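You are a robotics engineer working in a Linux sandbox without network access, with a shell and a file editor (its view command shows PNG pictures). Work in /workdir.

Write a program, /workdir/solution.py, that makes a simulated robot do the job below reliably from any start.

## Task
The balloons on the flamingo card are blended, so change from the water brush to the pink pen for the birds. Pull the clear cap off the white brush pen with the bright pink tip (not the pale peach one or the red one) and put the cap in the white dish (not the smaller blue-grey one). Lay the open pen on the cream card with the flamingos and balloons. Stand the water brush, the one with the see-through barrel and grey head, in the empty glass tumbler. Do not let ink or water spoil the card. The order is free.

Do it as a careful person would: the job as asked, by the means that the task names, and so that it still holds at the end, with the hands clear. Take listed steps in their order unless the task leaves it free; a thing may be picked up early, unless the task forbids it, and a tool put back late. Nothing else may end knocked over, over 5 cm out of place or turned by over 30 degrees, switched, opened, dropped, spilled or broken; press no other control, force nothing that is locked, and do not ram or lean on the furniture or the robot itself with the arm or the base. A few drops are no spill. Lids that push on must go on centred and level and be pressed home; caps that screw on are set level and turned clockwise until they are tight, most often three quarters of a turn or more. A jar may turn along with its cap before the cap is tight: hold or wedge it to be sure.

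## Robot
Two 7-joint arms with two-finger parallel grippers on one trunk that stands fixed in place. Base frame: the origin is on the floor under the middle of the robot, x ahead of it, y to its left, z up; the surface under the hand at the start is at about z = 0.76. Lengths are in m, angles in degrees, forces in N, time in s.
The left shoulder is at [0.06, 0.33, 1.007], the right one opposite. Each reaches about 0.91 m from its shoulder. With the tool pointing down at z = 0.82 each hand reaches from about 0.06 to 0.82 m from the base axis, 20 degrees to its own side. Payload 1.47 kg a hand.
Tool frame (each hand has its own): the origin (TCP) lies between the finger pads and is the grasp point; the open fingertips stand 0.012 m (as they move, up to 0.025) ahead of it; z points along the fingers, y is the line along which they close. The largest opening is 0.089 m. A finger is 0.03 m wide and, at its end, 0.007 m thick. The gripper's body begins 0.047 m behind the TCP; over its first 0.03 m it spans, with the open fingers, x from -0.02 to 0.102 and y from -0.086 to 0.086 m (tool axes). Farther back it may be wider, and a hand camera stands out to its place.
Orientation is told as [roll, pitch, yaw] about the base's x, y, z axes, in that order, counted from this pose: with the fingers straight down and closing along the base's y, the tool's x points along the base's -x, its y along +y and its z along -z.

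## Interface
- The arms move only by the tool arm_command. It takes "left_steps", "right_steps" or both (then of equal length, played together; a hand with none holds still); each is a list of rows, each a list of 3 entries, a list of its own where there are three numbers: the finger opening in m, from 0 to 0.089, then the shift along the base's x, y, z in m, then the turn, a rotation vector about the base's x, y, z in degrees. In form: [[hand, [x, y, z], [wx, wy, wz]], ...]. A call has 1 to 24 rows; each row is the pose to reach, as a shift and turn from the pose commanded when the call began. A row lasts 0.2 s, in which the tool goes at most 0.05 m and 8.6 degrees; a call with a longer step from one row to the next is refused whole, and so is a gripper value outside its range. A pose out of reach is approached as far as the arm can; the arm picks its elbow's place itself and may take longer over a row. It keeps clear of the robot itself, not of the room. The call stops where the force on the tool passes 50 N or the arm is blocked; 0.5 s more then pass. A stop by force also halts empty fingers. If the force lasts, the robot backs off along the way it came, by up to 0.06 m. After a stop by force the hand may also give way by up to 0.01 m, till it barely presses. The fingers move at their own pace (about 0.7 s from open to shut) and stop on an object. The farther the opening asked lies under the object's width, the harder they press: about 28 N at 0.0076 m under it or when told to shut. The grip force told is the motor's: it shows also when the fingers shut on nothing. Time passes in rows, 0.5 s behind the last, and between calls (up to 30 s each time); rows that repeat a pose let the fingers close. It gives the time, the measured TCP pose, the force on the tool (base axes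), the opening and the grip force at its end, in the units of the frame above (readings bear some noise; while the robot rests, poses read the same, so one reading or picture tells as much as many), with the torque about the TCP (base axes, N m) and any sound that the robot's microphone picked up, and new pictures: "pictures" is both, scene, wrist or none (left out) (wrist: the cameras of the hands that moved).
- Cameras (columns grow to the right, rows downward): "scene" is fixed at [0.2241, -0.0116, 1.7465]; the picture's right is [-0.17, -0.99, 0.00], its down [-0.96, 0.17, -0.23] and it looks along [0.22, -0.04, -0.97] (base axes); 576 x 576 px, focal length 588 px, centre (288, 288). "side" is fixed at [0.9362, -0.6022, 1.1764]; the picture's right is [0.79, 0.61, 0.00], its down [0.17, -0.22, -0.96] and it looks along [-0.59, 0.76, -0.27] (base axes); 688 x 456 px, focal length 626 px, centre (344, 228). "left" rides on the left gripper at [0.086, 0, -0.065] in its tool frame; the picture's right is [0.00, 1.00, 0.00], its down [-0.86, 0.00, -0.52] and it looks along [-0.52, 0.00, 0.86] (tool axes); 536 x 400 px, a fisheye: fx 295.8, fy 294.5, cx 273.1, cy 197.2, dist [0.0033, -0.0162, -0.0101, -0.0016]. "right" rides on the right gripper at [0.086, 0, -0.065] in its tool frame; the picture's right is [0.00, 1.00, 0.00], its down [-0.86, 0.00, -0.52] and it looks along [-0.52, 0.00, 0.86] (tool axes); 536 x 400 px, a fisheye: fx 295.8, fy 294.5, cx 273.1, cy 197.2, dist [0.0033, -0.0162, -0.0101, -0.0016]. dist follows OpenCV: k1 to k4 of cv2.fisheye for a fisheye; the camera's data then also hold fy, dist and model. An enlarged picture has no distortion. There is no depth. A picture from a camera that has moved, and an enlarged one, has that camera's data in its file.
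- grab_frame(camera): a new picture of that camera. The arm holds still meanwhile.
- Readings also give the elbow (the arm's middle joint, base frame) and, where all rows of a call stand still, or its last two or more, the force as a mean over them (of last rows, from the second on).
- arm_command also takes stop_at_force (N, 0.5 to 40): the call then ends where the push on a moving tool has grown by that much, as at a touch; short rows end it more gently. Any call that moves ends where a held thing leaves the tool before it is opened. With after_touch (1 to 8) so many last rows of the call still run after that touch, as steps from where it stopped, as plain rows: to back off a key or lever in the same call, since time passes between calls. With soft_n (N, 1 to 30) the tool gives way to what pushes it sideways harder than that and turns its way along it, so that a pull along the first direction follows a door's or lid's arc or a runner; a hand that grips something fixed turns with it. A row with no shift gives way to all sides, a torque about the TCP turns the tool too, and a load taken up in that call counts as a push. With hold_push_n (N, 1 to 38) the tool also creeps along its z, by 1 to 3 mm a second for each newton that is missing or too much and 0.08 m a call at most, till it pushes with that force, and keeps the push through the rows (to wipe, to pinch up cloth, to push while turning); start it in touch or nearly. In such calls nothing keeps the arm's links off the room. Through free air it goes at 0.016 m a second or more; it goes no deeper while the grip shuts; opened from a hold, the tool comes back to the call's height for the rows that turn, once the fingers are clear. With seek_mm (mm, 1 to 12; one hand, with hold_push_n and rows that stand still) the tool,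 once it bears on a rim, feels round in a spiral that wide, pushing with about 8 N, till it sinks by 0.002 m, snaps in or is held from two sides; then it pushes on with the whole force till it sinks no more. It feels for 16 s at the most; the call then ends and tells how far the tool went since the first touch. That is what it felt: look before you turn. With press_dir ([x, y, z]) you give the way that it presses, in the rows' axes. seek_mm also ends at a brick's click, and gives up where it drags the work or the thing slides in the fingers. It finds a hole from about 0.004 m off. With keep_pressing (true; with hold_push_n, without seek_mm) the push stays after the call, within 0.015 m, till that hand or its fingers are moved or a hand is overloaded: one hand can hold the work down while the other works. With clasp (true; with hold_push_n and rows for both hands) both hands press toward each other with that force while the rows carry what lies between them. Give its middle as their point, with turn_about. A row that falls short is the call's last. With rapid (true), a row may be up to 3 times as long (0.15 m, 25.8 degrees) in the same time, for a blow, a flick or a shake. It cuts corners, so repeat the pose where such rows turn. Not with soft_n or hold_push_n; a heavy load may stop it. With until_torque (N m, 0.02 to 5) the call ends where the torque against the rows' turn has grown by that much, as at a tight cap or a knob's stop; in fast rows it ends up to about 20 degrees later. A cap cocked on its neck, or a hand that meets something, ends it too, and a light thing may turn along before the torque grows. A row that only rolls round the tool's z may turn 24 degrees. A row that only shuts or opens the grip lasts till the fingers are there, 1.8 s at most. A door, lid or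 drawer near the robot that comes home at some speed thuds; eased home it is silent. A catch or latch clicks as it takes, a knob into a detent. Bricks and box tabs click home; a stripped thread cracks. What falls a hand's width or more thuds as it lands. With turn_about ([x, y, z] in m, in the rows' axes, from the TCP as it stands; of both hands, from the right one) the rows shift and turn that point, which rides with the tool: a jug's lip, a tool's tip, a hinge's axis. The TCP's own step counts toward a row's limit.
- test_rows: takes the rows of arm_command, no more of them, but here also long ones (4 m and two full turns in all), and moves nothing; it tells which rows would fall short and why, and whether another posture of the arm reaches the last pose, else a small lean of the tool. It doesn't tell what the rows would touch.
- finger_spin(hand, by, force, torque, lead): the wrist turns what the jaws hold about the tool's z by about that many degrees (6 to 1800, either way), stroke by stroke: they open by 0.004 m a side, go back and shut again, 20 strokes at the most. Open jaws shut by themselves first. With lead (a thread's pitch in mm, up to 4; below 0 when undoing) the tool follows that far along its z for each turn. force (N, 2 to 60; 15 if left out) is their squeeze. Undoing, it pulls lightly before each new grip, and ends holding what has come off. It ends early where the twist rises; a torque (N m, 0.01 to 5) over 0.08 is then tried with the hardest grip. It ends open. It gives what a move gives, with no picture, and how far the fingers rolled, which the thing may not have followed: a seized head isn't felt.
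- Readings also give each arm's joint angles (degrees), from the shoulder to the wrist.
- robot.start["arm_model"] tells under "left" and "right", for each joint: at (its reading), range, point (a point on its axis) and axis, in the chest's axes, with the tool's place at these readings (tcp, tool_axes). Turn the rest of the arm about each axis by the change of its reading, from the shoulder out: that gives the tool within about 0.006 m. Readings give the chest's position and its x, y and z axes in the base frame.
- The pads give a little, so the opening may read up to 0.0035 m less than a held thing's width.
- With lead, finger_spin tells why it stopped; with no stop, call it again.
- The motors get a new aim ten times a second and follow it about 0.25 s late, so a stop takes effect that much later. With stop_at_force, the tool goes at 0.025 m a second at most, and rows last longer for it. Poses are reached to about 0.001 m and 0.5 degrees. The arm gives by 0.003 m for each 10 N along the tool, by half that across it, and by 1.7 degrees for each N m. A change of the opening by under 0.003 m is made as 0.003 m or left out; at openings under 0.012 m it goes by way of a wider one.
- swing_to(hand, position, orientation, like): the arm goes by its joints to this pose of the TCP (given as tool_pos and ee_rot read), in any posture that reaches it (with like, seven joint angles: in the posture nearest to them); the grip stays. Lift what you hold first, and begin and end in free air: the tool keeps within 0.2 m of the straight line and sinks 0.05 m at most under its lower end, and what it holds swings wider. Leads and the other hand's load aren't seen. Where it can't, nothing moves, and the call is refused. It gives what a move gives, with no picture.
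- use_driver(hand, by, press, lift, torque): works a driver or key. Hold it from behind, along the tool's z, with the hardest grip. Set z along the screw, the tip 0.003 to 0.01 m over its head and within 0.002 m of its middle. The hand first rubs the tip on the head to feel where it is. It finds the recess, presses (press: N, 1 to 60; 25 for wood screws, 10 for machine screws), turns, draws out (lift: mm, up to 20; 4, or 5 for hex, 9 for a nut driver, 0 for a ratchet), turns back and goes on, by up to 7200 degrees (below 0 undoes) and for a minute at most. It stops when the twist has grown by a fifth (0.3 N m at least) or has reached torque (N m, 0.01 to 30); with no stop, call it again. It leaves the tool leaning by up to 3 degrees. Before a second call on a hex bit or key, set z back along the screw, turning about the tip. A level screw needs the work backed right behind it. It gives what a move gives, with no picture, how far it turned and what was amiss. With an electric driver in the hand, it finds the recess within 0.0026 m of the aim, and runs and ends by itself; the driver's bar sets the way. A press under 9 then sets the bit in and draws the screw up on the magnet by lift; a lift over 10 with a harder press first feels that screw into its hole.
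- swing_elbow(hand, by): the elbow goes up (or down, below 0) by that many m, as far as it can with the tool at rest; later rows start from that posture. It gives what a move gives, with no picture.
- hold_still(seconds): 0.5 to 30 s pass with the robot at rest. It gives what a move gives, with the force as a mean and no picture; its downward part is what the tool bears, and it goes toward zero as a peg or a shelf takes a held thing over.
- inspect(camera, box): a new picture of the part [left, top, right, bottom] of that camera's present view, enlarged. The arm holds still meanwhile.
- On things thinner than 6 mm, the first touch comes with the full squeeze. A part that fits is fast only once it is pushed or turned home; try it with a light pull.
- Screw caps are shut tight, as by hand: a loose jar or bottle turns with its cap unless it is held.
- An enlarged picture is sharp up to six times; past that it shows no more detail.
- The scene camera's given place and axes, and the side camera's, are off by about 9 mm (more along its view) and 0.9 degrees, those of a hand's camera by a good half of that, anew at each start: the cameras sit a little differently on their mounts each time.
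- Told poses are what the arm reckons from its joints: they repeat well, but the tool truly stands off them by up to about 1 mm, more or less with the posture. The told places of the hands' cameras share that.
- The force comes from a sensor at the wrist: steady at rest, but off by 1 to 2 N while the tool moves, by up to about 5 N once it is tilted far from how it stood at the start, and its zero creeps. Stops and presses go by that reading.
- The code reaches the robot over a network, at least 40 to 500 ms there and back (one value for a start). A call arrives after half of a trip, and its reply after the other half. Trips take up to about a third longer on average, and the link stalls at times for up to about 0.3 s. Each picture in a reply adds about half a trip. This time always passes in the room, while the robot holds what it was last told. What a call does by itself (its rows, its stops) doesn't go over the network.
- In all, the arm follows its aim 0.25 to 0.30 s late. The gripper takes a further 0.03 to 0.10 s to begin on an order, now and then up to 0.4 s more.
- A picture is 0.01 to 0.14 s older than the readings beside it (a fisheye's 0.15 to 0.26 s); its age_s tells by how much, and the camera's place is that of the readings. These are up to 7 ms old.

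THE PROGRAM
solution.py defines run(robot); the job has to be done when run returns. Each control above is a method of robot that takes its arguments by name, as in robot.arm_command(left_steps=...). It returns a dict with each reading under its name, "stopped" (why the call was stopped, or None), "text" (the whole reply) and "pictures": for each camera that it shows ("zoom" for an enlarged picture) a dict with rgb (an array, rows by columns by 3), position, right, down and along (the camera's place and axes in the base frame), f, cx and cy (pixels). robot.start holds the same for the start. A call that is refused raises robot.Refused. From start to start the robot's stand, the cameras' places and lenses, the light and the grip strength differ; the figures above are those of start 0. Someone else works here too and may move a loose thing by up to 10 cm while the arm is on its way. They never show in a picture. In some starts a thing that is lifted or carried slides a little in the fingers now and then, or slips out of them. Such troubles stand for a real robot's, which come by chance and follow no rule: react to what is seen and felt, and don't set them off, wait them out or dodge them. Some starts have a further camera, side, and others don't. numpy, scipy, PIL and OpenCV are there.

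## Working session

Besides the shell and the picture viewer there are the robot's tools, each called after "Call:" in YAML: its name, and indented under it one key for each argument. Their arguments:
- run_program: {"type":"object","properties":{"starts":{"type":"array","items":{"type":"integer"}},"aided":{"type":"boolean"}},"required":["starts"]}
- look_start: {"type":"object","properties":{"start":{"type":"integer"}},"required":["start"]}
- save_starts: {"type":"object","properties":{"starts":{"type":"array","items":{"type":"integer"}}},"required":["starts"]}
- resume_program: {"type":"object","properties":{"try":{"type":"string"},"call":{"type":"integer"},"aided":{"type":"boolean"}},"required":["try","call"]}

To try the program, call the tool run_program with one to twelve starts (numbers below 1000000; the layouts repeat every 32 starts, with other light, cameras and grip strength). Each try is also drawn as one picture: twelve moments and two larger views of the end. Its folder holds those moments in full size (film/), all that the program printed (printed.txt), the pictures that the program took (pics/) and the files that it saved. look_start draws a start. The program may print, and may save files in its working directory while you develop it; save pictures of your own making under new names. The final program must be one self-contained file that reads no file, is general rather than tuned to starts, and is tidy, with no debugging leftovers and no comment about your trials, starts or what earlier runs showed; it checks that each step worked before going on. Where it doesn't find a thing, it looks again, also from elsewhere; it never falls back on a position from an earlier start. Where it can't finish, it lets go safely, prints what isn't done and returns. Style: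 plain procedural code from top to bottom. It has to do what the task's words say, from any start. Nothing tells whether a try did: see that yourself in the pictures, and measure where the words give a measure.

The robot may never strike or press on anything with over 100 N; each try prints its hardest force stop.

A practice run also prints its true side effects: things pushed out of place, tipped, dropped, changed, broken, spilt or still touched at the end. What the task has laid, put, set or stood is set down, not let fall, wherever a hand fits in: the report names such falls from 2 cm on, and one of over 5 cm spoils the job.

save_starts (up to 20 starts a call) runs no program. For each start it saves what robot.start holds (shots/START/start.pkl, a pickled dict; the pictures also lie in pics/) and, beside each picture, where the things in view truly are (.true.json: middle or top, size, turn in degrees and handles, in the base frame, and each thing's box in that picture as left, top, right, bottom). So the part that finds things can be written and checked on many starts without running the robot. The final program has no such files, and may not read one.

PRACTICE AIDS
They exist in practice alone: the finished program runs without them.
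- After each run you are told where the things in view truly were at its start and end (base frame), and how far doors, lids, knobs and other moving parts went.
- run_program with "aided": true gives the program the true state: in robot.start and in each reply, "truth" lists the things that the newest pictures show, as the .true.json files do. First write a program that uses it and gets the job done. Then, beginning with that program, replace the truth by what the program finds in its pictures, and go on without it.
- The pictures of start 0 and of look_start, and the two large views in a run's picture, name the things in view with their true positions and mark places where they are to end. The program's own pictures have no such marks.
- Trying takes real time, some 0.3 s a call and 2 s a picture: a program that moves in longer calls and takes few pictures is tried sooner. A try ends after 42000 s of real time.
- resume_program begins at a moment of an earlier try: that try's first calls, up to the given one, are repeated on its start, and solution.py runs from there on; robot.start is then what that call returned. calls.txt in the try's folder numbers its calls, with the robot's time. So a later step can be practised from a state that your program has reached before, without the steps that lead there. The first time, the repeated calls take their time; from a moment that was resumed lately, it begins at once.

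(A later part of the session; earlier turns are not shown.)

```bash
cd /workdir; cat dev/build.sh; cat dev/p0_head.py dev/p1_see.py
```

```text
#!/bin/sh
# build.sh [extra dev files]: no args = clean final program
cd /workdir/dev && cat p0_head.py p1_see.py p2_move.py p3_job.py "$@" > ../solution.py && python3 -m py_compile ../solution.py
"""Stand the water brush in the tumbler, uncap the pink pen, lay it on the flamingo card and put its cap in the dish."""
import cv2
import numpy as np
from scipy.spatial.transform import Rotation

# The robot. MOUNT and FINGERTIP are in the tool frame.
SIDE = {"left": 1, "right": -1}
SHOULDER = {hand: np.array([0.06, 0.33 * side, 1.007]) for hand, side in SIDE.items()}
TOOL_DOWN = np.diag([-1.0, 1.0, -1.0])
MOUNT = np.array([0.086, 0.0, -0.065])
MOUNT_AXES = np.array([[0.0, 1.0, 0.0], [-0.856, 0.0, -0.517], [-0.517, 0.0, 0.856]]).T
FINGERTIP = np.array([0.012, 0.0508, 0.013])
WIDE_OPEN = 0.089
UP = np.array([0.0, 0.0, 1.0])

# The things. Places along the pen count from its middle toward its tip.
TABLE = 0.76
MAT = TABLE + 0.005
WOOD_TINT = np.array([0.11, 0.0, -0.21])
PEN_CONE, PEN_CAP, PEN_GRIP = 0.038, 0.056, -0.015
CARD_HALF = (0.0565, 0.041)
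DISH_RADIUS, DISH_RIM, DISH_FLOOR = 0.05, 0.031, 0.007
TUMBLER_RADIUS, TUMBLER_RIM, TUMBLER_FLOOR = 0.0385, 0.091, 0.012
BRUSH_LENGTH, BRUSH_GRIP = 0.145, 0.103
WIDTH = {"pen": 0.01, "cap": 0.012, "brush": 0.0145}

# How they are handled.
WORK_MIDDLE, WORK_RADIUS = np.array([0.55, 0.0, TABLE]), 0.45
VIEWPOINTS = ([(0.62, 0.27, 1.04, 0), (0.50, 0.13, 1.02, 2), (0.42, 0.26, 1.04, 16)],
              [(0.58, 0.17, 1.08, 0), (0.46, 0.19, 1.08, 4), (0.40, 0.21, 1.06, 22)])
CLEAR_HEIGHT, CARRY_HEIGHT = TABLE + 0.24, TABLE + 0.058
PULL_HEADING, STRIP_HEADING, PEN_TILT, CAP_TILT, PEN_DEPTH = -155, -60, 20, 25, 0.0115
CAP_IN_HAND, BRUSH_IN_HAND = np.array([-0.002, 0.0, 0.008]), np.array([0.0, 0.0, 0.012])


# ---------------------------------------------------------------- geometry

def wrap(angle):
    return (angle + 180) % 360 - 180


def level(heading):
    """The level unit vector with this heading."""
    return np.array([np.cos(np.radians(heading)), np.sin(np.radians(heading)), 0.0])


def bearing(vector):
    return float(np.degrees(np.arctan2(vector[1], vector[0])))


def at_height(point, z):
    return np.array([point[0], point[1], z])


def apart(a, b):
    """The level distance between two points."""
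    return float(np.hypot(a[0] - b[0], a[1] - b[1]))


def ramp(value, zero, one):
    return np.clip((value - zero) / (one - zero), 0, 1)


def within(value, low, high):
    return (value >= low) & (value <= high)


# ---------------------------------------------------------------- pictures

def pixels(lens, local):
    """Where points given in a hand camera's own axes appear in its fisheye picture."""
    x, y, z = np.moveaxis(np.asarray(local, np.float32), -1, 0)
    radius = np.hypot(x, y) + 1e-9
    angle = np.minimum(np.arctan2(radius, z), 1.3)
    scale = angle * (1 + sum(k * angle ** (2 * i + 2) for i, k in enumerate(lens["dist"]))) / radius
    return np.stack([lens["cx"] + lens["f"] * scale * x, lens["cy"] + lens["fy"] * scale * y], -1).astype(np.float32)


def mount_shift(pictures):
    """How far a hand camera sits off its told place (camera axes), from where its wide open fingertips appear."""
    brightest = np.max([picture["rgb"].max(axis=2) for picture in pictures], axis=0).astype(np.float32)
    dark = ramp(brightest / np.median(brightest), 0.7, 0.35)
    lens = pictures[0]
    matrix = np.array([[lens["f"], 0, lens["cx"]], [0, lens["fy"], lens["cy"]], [0, 0, 1]])
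    outline = cv2.fillPoly(np.zeros((41, 61), np.float32), [np.array([[22, 14], [38, 14], [49, 40], [15, 40]])], 1)
    normal, target = np.zeros((3, 3)), np.zeros(3)
    for side in (1, -1):
        tip = (FINGERTIP * [1, side, 1] - MOUNT) @ MOUNT_AXES
        left, top = np.round(pixels(lens, tip) - [30 + 42, 14 + 36]).astype(int)
        misfit = cv2.matchTemplate(dark[top:top + 113, left:left + 145], outline[:, ::side].copy(), cv2.TM_SQDIFF)
        pixel = np.add(cv2.minMaxLoc(misfit)[2], [left + 30.0, top + 14.0])
        ray = np.append(cv2.fisheye.undistortPoints(pixel.reshape(1, 1, 2), matrix, np.array(lens["dist"])), 1)
        across = np.eye(3) - np.outer(ray, ray) / (ray @ ray)
        normal += across
        target += across @ tip
    return np.linalg.solve(normal, target)


def make_view(hand, picture, shift, opening):
    """A hand camera's picture as redness, blueness and lightness judged against the wood, with the fingers masked."""
    rgb = np.log(picture["rgb"].astype(np.float32) + 5)
    r, g, b = np.moveaxis(rgb, -1, 0)
    woody = within(r - g, 0, 0.33) & (b - g < -0.1) & (g > np.median(g))
    r, g, b = np.moveaxis(rgb - np.median(rgb[woody if woody.any() else g > 0], axis=0) + WOOD_TINT, -1, 0)
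    rows, columns = np.indices(g.shape)
    clear = (np.hypot(columns - picture["cx"], rows - picture["cy"]) < 0.95 * picture["f"]).astype(np.float32)
    inner, outer = (opening / 2 - 0.002 if opening > 0.015 else 0), opening / 2 + 0.014
    tip = np.interp(opening, [0.04, WIDE_OPEN], [0.026, 0.014])
    finger = np.array([[0.014, inner, tip], [0.014, outer, tip], [-0.015, inner, tip], [-0.015, inner, -0.045],
                       [0.014, outer + 0.02, -0.045]])
    link = np.array([[0.014, inner + 0.006, tip - 0.04], [0.014, 0.09, -0.04], [0.014, 0.09, -0.06], [0, inner, -0.06]])
    for corners in (finger, link, finger * [1, -1, 1], link * [1, -1, 1]):
        outline = pixels(picture, (corners - MOUNT) @ MOUNT_AXES - shift).astype(np.int32)
        cv2.fillConvexPoly(clear, cv2.convexHull(outline), 0)
    clear[-45:] = 0
    axes = np.array([picture["right"], picture["down"], picture["along"]]).T
    return {"hand": hand, "lens": picture, "axes": axes, "place": picture["position"] + axes @ shift,
            "layers": np.dstack([r - g, b - g, g, clear]).astype(np.float32)}


def sample(view, points):
    """Redness, blueness, lightness and visibility of a grid of points."""
    where = pixels(view["lens"], (points - view["place"]) @ view["axes"])
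    return np.moveaxis(cv2.remap(view["layers"], where, None, cv2.INTER_LINEAR), -1, 0)


def grid(centre, radius, step, plane=np.eye(3)):
    """A square grid of points in the plane spanned by the first two rows of plane."""
    ticks = np.arange(-round(radius / step), round(radius / step) + 1) * step
    return centre + ticks[:, None, None] * plane[0] + ticks[None, :, None] * plane[1]


def haze(blue, light):
    """Higher where clear plastic makes the wood greyer or the mat lighter."""
    return 0.3 * light + np.minimum(blue, 0)


def without_specks(image, width):
    """The image with every bright spot or line that is narrower than width (pixels) taken out."""
    disc = cv2.getStructuringElement(cv2.MORPH_ELLIPSE, (2 * round(width / 2) + 1,) * 2)
    return cv2.morphologyEx(image, cv2.MORPH_OPEN, disc)


def chart(views, points, step):
    """Maps of how a flat grid of points looks, each point taken mostly from the nearest camera that sees it."""
    total, weights = 0, 0
    for view in views:
        layers = sample(view, points)
        weight = (layers[3] > 0.99) / np.linalg.norm(points - view["place"], axis=-1) ** 10
        total, weights = total + layers[:3] * weight, weights + weight
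    red, blue, light = (total / np.maximum(weights, 1e-9)).astype(np.float32)
    pale, hazy = blue + light, without_specks(haze(blue, light), 0.006 / step)
    return {"seen": (weights > 0).astype(np.float32),
            "pale": pale,
            "film": ramp(hazy - without_specks(hazy, 0.022 / step), 0.015, 0.08),
            "dark": ramp(light, -0.3, -0.8),
            "white": ramp(blue, -0.15, -0.08) * ramp(light, -0.7, -0.35) * ramp(abs(red), 0.16, 0.08),
            "pink": ramp(red, 0.08, 0.22) * ramp(blue, -0.02, 0.05) * ramp(light, -1.3, -0.9),
            "gaudy": ramp(red - without_specks(red, 0.016 / step), 0.03, 0.13) * ramp(light, -1.2, -0.8),
            "shade": ramp(-without_specks(-pale, 0.02 / step) - pale, 0.01, 0.07),
            "line": ramp(pale - without_specks(pale, 0.008 / step), 0.02, 0.12)}


# ---------------------------------------------------------------- what the things look like
# A shape lists its marks as (map, where it is high, where it is low, a clear difference);
# a runs along the thing and b across it.

def pen_tip_shape(a, b):
    a, core = a - PEN_CONE, abs(b) < 0.003
    return [("pink", core & within(a, 0.001, 0.018), within(abs(b), 0.006, 0.011) & within(a, 0, 0.02), 0.5),
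            ("pink", core & within(a, 0, 0.008), core & within(a, -0.008, 0), 0.5)]


def pen_shape(a, b):
    along = within(a, -0.064, 0.03)
    barrel = along & (abs(b) < 0.0035)
    flanks = [("pale", barrel, along & within(side * b, 0.005, 0.009), 0.2) for side in (1, -1)]
    return pen_tip_shape(a, b) + flanks + [("white", barrel & (a < -0.02), None, 0.6)]


def cap_shape(a, b):
    along, core = abs(a) < 0.023, abs(b) < 0.005
    flanks = [("film", along & core & (end * a >= 0), along & (end * a >= 0) & within(side * b, 0.007, 0.013), 0.55)
              for side in (1, -1) for end in (1, -1)]
    ends = [("film", core & within(end * a, 0.01, 0.023), core & within(end * a, 0.026, 0.038), 0.55) for end in (1, -1)]
    return flanks + ends + [("dark", None, np.hypot(a, b) < 0.02, 0.5)]


def cap_on_white_shape(a, b):
    halves = (within(a, -0.02, 0), within(a, 0, 0.02))
    return [("shade", half & (abs(b) < 0.007), half & within(side * b, 0.009, 0.014), 0.3)
            for side in (1, -1) for half in halves]


def lying_brush_shape(a, b):
    a, core = a + BRUSH_LENGTH / 2, abs(b) < 0.005
    halves = (within(a, 0.003, 0.04), within(a, 0.04, 0.08))
    flanks = [("film", half & core, half & within(side * b, 0.008, 0.014), 0.45) for side in (1, -1) for half in halves]
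    foot = ("film", core & within(a, 0.001, 0.012), core & within(a, -0.014, -0.002), 0.45)
    head = ("dark", (abs(b) < 0.003) & within(a, 0.095, 0.125), None, 0.5)
    tip = ("pale", (abs(b) < 0.0018) & within(a, 0.131, 0.14), (abs(b) < 0.0018) & within(a, 0.118, 0.13), 0.4)
    return flanks + [foot, head, tip]


def card_shape(a, b):
    inset_a, inset_b = CARD_HALF[0] - abs(a), CARD_HALF[1] - abs(b)
    edges = [("white", within(inset, 0, 0.009) & half & (other > 0), within(inset, -0.009, 0) & half & (other > 0), 0.5)
             for inset, other, halves in ((inset_a, inset_b, (a > 0, a < 0)), (inset_b, inset_a, (b > 0, b < 0)))
             for half in halves]
    return edges + [("gaudy", (inset_a > 0.008) & (inset_b > 0.006), None, 0.03)] * 2


def sectors(a, b, count):
    index = np.floor(np.arctan2(b, a) / (2 * np.pi) * count) % count
    return [index == k for k in range(count)]


def dish_shape(a, b):
    out = np.hypot(a, b) - DISH_RADIUS
    return [("white", part & within(out, -0.006, 0), part & within(out, 0, 0.006), 0.5) for part in sectors(a, b, 10)]


def tumbler_shape(a, b):
    out = np.hypot(a, b) - TUMBLER_RADIUS
    rim = [("line", part & (abs(out) < 0.0017), part & within(abs(out), 0.003, 0.007), 0.25) for part in sectors(a, b, 6)]
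    return rim + [("white", None, out < -0.005, 0.7)] * 2


# ---------------------------------------------------------------- finding things

def best_fit(views, shape, centre, radius, headings, step, plane):
    """The score (0 to 1), place and heading at which a flat shape fits best."""
    points = grid(centre, radius + 0.085, step, plane)
    maps = chart(views, points, step)
    offsets = grid(np.zeros(3), 0.085, step)
    allowed = np.linalg.norm(points - centre, axis=-1) <= radius
    best = (-1.0, centre, 0.0)
    for heading in headings:
        marks = shape(offsets @ level(heading), offsets @ level(heading + 90))
        score = allowed.astype(np.float32)
        for name, high, low, clear in marks:
            difference, visible = float(high is None), 1.0
            for sign, region in ((1, high), (-1, low)):
                if region is not None:
                    kernel = region.astype(np.float32) / region.sum()
                    share = cv2.filter2D(maps["seen"], -1, kernel)
                    difference += sign * cv2.filter2D(maps[name] * maps["seen"], -1, kernel) / np.maximum(share, 0.1)
                    visible = np.minimum(visible, ramp(share, 0.15, 0.5))
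            score *= visible * np.tanh(np.maximum(difference / clear, 0.01)) + (1 - visible) * 0.25
        peak = np.unravel_index(score.argmax(), score.shape)
        if score[peak] ** (1 / len(marks)) > best[0]:
            best = (float(score[peak] ** (1 / len(marks))), points[peak], float(heading))
    return best


def fit(views, shape, centre, radius, headings=(0,), plane=np.eye(3)):
    """Fit a flat shape coarsely within radius of centre, then finely."""
    _, place, heading = best_fit(views, shape, centre, radius, headings, 0.0025, plane)
    headings = heading + np.arange(-5, 6) if len(headings) > 1 else headings
    return best_fit(views, shape, place, 0.006, headings, 0.001, plane)


def find_pen(views, near, radius):
    return fit(views, pen_shape, at_height(near, TABLE + 0.007), radius, range(0, 360, 6))


def find_cap(views, near, radius):
    return fit(views, cap_shape, at_height(near, TABLE + 0.007), radius, range(0, 180, 10))


def find_lying_brush(views, near, radius):
    return fit(views, lying_brush_shape, at_height(near, TABLE + 0.009), radius, range(0, 360, 6))


def find_card(views, near, radius):
    return fit(views, card_shape, at_height(near, MAT), radius, range(0, 180, 9))


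def find_dish(views, near, radius):
    return fit(views, dish_shape, at_height(near, TABLE + DISH_RIM), radius)


def find_tumbler(views, near, radius):
    return fit(views, tumbler_shape, at_height(near, TABLE + TUMBLER_RIM), radius)


def brush_evidence(view, feet, axis):
    """For each foot point: how much the view shows a hazy barrel with a dark head and pale bristles rising from it
    along axis (a log score), and whether it can see that place."""
    aside = np.cross(feet - view["place"], axis)
    aside /= np.linalg.norm(aside, axis=-1, keepdims=True) + 1e-9
    away = np.cross(axis, aside)
    strips = [np.mean([sample(view, feet + offset * aside + rise * axis) for rise in np.arange(0.005, 0.075, 0.01)], 0)
              for offset in (-0.0105, -0.004, 0.004, 0.0105)]
    foot, before = sample(view, feet - 0.002 * away), sample(view, feet - 0.011 * away)
    head, cone, root, tip = (sample(view, feet + rise * axis) for rise in (0.112, 0.126, 0.133, 0.137))
    hazes = [haze(layers[1], layers[2]) for layers in strips + [foot, before]]
    marks = [(hazes[1] - hazes[0]) / 0.11, (hazes[2] - hazes[3]) / 0.11, 0.3 + (hazes[4] - hazes[5]) / 0.2,
             (0.1 - (strips[1][2] + strips[2][2]) / 2) / 0.25, (-0.2 - head[2]) / 0.5,
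             0.3 + (tip[2] - head[2]) / 0.8, 0.6 + (root[2] - cone[2]) / 0.8]
    return np.log(np.tanh(np.maximum(marks, 0.03))).mean(axis=0), np.min([foot[3], head[3], tip[3]], axis=0)


def find_standing_brush(views, near, radius, floor=MAT, axis=UP):
    """The best foot point that the cameras of all the hands agree on; far views may be a few millimetres off."""
    place = at_height(near, floor)
    hands = {view["hand"] for view in views}
    for reach, step in ((radius, 0.003), (0.012, 0.001)):
        feet = grid(place, reach, step)
        score = 1.0
        for hand in hands:
            total, weights = 0.05 * np.log(0.3), 0.05
            for view in (view for view in views if view["hand"] == hand):
                evidence, visible = brush_evidence(view, feet, axis)
                slack = 2 * max(round(0.02 * (view["place"][2] - floor - 0.2) / step), 0) + 1
                evidence = cv2.dilate(cv2.GaussianBlur(evidence, (0, 0), 0.001 / step), np.ones((slack, slack)))
                total, weights = total + visible * evidence, weights + visible
            score = score * np.exp(total / weights / len(hands))
        score = cv2.GaussianBlur(score, (0, 0), 0.001 / step)
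        place = feet[np.unravel_index(score.argmax(), score.shape)]
    return float(score.max()), place, 0.0


def brush_in_tumbler_score(views, tumbler):
    """How well the views show the brush in the tumbler, upright or leaning on its rim."""
    floor = TABLE + TUMBLER_FLOOR
    scores = [find_standing_brush(views, tumbler, 0.021, floor)[0]]
    for heading in range(0, 360, 12):
        for slope in (0.25, 0.37, 0.5, 0.65):
            foot = tumbler + (TUMBLER_RADIUS - 0.008 - slope * (TUMBLER_RIM - TUMBLER_FLOOR)) * level(heading)
            axis = (UP + slope * level(heading)) / np.hypot(1, slope)
            scores.append(find_standing_brush(views, foot, 0.012, floor, axis)[0])
    return max(scores)


# For each thing: its finder, and the score that counts as seen in a survey and in a single close look.
FINDERS = {"pen": (find_pen, 0.86, 0.84), "cap": (find_cap, 0.8, 0.8), "card": (find_card, 0.68, 0.63),
           "dish": (find_dish, 0.68, 0.52), "tumbler": (find_tumbler, 0.78, 0.75),
           "standing brush": (find_standing_brush, 0.78, 0.7), "lying brush": (find_lying_brush, 0.75, 0.75)}
```

```bash
cd /workdir; cat dev/p2_move.py
```

```text
# ---------------------------------------------------------------- moving the hands
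# A hand's attitude is (heading, tilt, roll): the heading of its camera's side, how far the fingers point
# that way instead of down, and the turn about that heading.

def tool_axes(attitude):
    heading, tilt, roll = attitude
    return Rotation.from_euler("ZXY", [heading, roll, -tilt], degrees=True).as_matrix() @ np.diag([1.0, -1.0, -1.0])


def place_of(bot, hand):
    return np.array(bot["now"][hand + "_tool_pos"])


def attitude_of(bot, hand):
    turn = Rotation.from_euler("xyz", bot["now"][hand + "_ee_rot"], degrees=True).as_matrix()
    heading, roll, pitch = Rotation.from_matrix(turn @ np.diag([-1.0, -1.0, 1.0])).as_euler("ZXY", degrees=True)
    return np.array([heading, -pitch, roll])


def outward(hand, place):
    """The heading from the hand's shoulder to a place."""
    return bearing(place - SHOULDER[hand])


def facing_out(hand, place, heading):
    """Of a heading and its opposite, the one that points away from the shoulder."""
    return heading if abs(wrap(heading - outward(hand, place))) <= 90 else heading + 180


def finger_drop(tilt):
    """How far the lowest corner of nearly shut fingers lies under the TCP."""
    return 0.025 * np.cos(np.radians(tilt)) + 0.017 * abs(np.sin(np.radians(tilt)))


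def take_reply(bot, reply):
    """Keep the readings, listen for the cap, follow the things in the hands and notice when one is gone."""
    bot["now"] = reply
    bot["uncapped"] |= "pop" in str(reply.get("heard"))
    for hand, thing in bot["load"].items():
        if thing:
            bot["places"][thing] = (place_of(bot, hand), attitude_of(bot, hand)[0])
            if reply[hand + "_opening"] < 0.004:
                bot["load"][hand] = None


def move(bot, hand, place, attitude=None, pace=0.02, touch=None, again=True):
    """Go straight to a pose, turning the way the wrist can. With touch (N), stop at a contact and return True."""
    start, begin = place_of(bot, hand), attitude_of(bot, hand)
    end = begin.copy() if attitude is None else np.array(attitude, float)
    wound = outward(hand, start) + SIDE[hand] * bot["now"][hand + "_joint angles"][6]
    begin[0] = wound + wrap(begin[0] - wound)
    about = begin[0] if abs(wrap(end[0] - begin[0])) < 15 else outward(hand, place)
    end[0] = about + wrap(end[0] - about)
    count = int(max(np.linalg.norm(place - start) / pace, np.abs(end - begin).sum() / 8)) + 1
    poses = [(start + share * (place - start), tool_axes(begin + share * (end - begin)))
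             for share in np.minimum(np.arange(count + 2) / count, 1)]
    load = bot["load"][hand]
    for first in range(0, count + 1, 24):
        origin, axes = poses[first]
        rows = [[bot["grip"][hand], (to - origin).tolist(), Rotation.from_matrix(turn @ axes.T).as_rotvec(True).tolist()]
                for to, turn in poses[first + 1:first + 25]]
        options = {"stop_at_force": touch} if touch else {}
        take_reply(bot, bot["robot"].arm_command(**{hand + "_steps": rows}, **options))
        if bot["load"][hand] != load:
            raise RuntimeError(f"the {load} slipped out of the {hand} hand")
        if bot["now"]["stopped"]:
            if touch:
                return True
            raise RuntimeError(f"the {hand} arm was stopped")
    off = Rotation.from_matrix(tool_axes(attitude_of(bot, hand)) @ tool_axes(end).T).magnitude()
    if np.linalg.norm(place_of(bot, hand) - place) < 0.006 and off < 0.08:
        return False
    if not again:
        raise RuntimeError(f"the {hand} hand fell short of a pose")
    return move(bot, hand, place, end, pace, touch, again=False)


def lift(bot, hand, z):
    """Go up to a height, drawing in toward the shoulder where the arm is nearly stretched."""
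    here = place_of(bot, hand)
    if here[2] < z - 0.003:
        inward = np.clip(apart(here, SHOULDER[hand]) - 0.7, 0, (z - here[2]) / 2)
        move(bot, hand, at_height(here - inward * level(outward(hand, here)), z))


def swing(bot, hand, place, attitude):
    """Go to a pose high over the table, arriving with the elbow up."""
    lift(bot, hand, CLEAR_HEIGHT)
    out = outward(hand, place)
    posture = [-SIDE[hand] * out, 15, 0, 100, 0, 70, float(SIDE[hand] * wrap(attitude[0] - out))]
    orientation = Rotation.from_matrix(tool_axes(attitude) @ TOOL_DOWN).as_euler("xyz", degrees=True)
    try:
        take_reply(bot, bot["robot"].swing_to(hand=hand, position=place.tolist(), orientation=orientation.tolist(),
                                              like=posture))
    except bot["robot"].Refused:
        move(bot, hand, place, attitude)
    if bot["now"]["stopped"]:
        raise RuntimeError(f"the {hand} arm was stopped")


def stand_aside(bot, hand):
    """Take a hand up and out to its own side."""
    rest = np.array([0.45, 0.55 * SIDE[hand], 1.05])
    if np.linalg.norm(place_of(bot, hand) - rest) > 0.02:
        turn = wrap(attitude_of(bot, hand)[0] - outward(hand, place_of(bot, hand)))
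        swing(bot, hand, rest, (outward(hand, rest) + np.clip(turn, -140, 140), 0, 0))


def set_grip(bot, hand, opening):
    if abs(bot["grip"][hand] - opening) > 1e-6:
        bot["grip"][hand], bot["load"][hand] = opening, None
        take_reply(bot, bot["robot"].arm_command(**{hand + "_steps": [[opening, [0, 0, 0], [0, 0, 0]]] * 3}))


def grasp(bot, hand, thing):
    """Shut the fingers and check by their opening that the thing is between them."""
    before = bot["grip"][hand]
    set_grip(bot, hand, 0.0)
    if abs(bot["now"][hand + "_opening"] - WIDTH[thing]) > 0.0035:
        set_grip(bot, hand, before)
        raise RuntimeError(f"the fingers did not close on the {thing}")
    bot["load"][hand] = thing
    bot["taken from"][hand] = (place_of(bot, hand), attitude_of(bot, hand) * [1, 1, 0])


def put_down(bot, hand, place, attitude):
    """Carry what the hand holds to a place, lower it until it touches, let go and rise again."""
    lift(bot, hand, max(place[2], TABLE + 0.038) + 0.02)
    move(bot, hand, at_height(place, place_of(bot, hand)[2]), attitude)
    move(bot, hand, at_height(place, TABLE + 0.018), attitude, pace=0.005, touch=3)
    set_grip(bot, hand, WIDTH[bot["load"][hand]] + 0.007)
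    lift(bot, hand, place_of(bot, hand)[2] + 0.08)


def clear_hands(bot):
    """Take the empty hands out of the way; one that leans sideways first backs out along its fingers."""
    for hand in (hand for hand in ("right", "left") if not bot["load"][hand]):
        heading, tilt, roll = attitude_of(bot, hand)
        if abs(roll) > 10 and place_of(bot, hand)[2] < CLEAR_HEIGHT - 0.1:
            move(bot, hand, place_of(bot, hand) - 0.12 * tool_axes((heading, tilt, roll))[:, 2])
        stand_aside(bot, hand)


# ---------------------------------------------------------------- looking

def take_picture(bot, hand):
    """Pictures lag behind the readings, so the arm rests first."""
    take_reply(bot, bot["robot"].hold_still(seconds=0.5))
    return bot["robot"].grab_frame(camera=hand)["pictures"][hand]


def look(bot, hand):
    picture = take_picture(bot, hand)
    return [make_view(hand, picture, bot["shift"][hand], bot["now"][hand + "_opening"])]


def survey(bot):
    """View the table from above with each empty hand; every second survey is made from other places."""
    bot["surveys"] += 1
    views = []
    for hand in (hand for hand in SIDE if not bot["load"][hand]):
        lift(bot, hand, CLEAR_HEIGHT)
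        set_grip(bot, hand, WIDE_OPEN)
        pictures = []
        for x, y, z, tilt in VIEWPOINTS[bot["surveys"] % 2]:
            swing(bot, hand, np.array([x, y * SIDE[hand], z]), (-SIDE[hand] * (150 + 100 * (0.33 - y)), tilt, 0))
            pictures.append(take_picture(bot, hand))
        if hand not in bot["shift"]:
            bot["shift"][hand] = mount_shift(pictures)
        views += [make_view(hand, picture, bot["shift"][hand], WIDE_OPEN) for picture in pictures]
    return views


def spot(bot, views, thing, near=WORK_MIDDLE, radius=WORK_RADIUS):
    """Find a thing in the views and keep its place and heading; False if they do not show it."""
    finder, in_survey, close_up = FINDERS[thing]
    enough = in_survey if len(views) > 1 else close_up
    score, place, heading = finder(views, near, radius) if views else (0, None, None)
    if score >= enough:
        bot["places"][thing] = (place, heading)
    return score >= enough


def locate(bot, thing):
    """The thing's place and heading as last seen; it is searched for if it has been lost."""
    if thing not in bot["places"] and not any(spot(bot, survey(bot), thing) for _ in range(2)):
        raise RuntimeError(f"the {thing} was not found")
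    return bot["places"][thing]


def home_in(bot, hand, thing, pose_over, radius=0.13):
    """Bring the hand to pose_over(place, heading) of a thing and look, until the thing is where it was expected."""
    for _ in range(4):
        place, heading = bot["places"][thing]
        move(bot, hand, *pose_over(place, heading))
        if not spot(bot, look(bot, hand), thing, place, radius):
            del bot["places"][thing]
            raise RuntimeError(f"the {thing} is no longer where it was seen")
        if apart(place, bot["places"][thing][0]) < 0.012:
            return bot["places"][thing]
    raise RuntimeError(f"the {thing} does not stay in one place")
```

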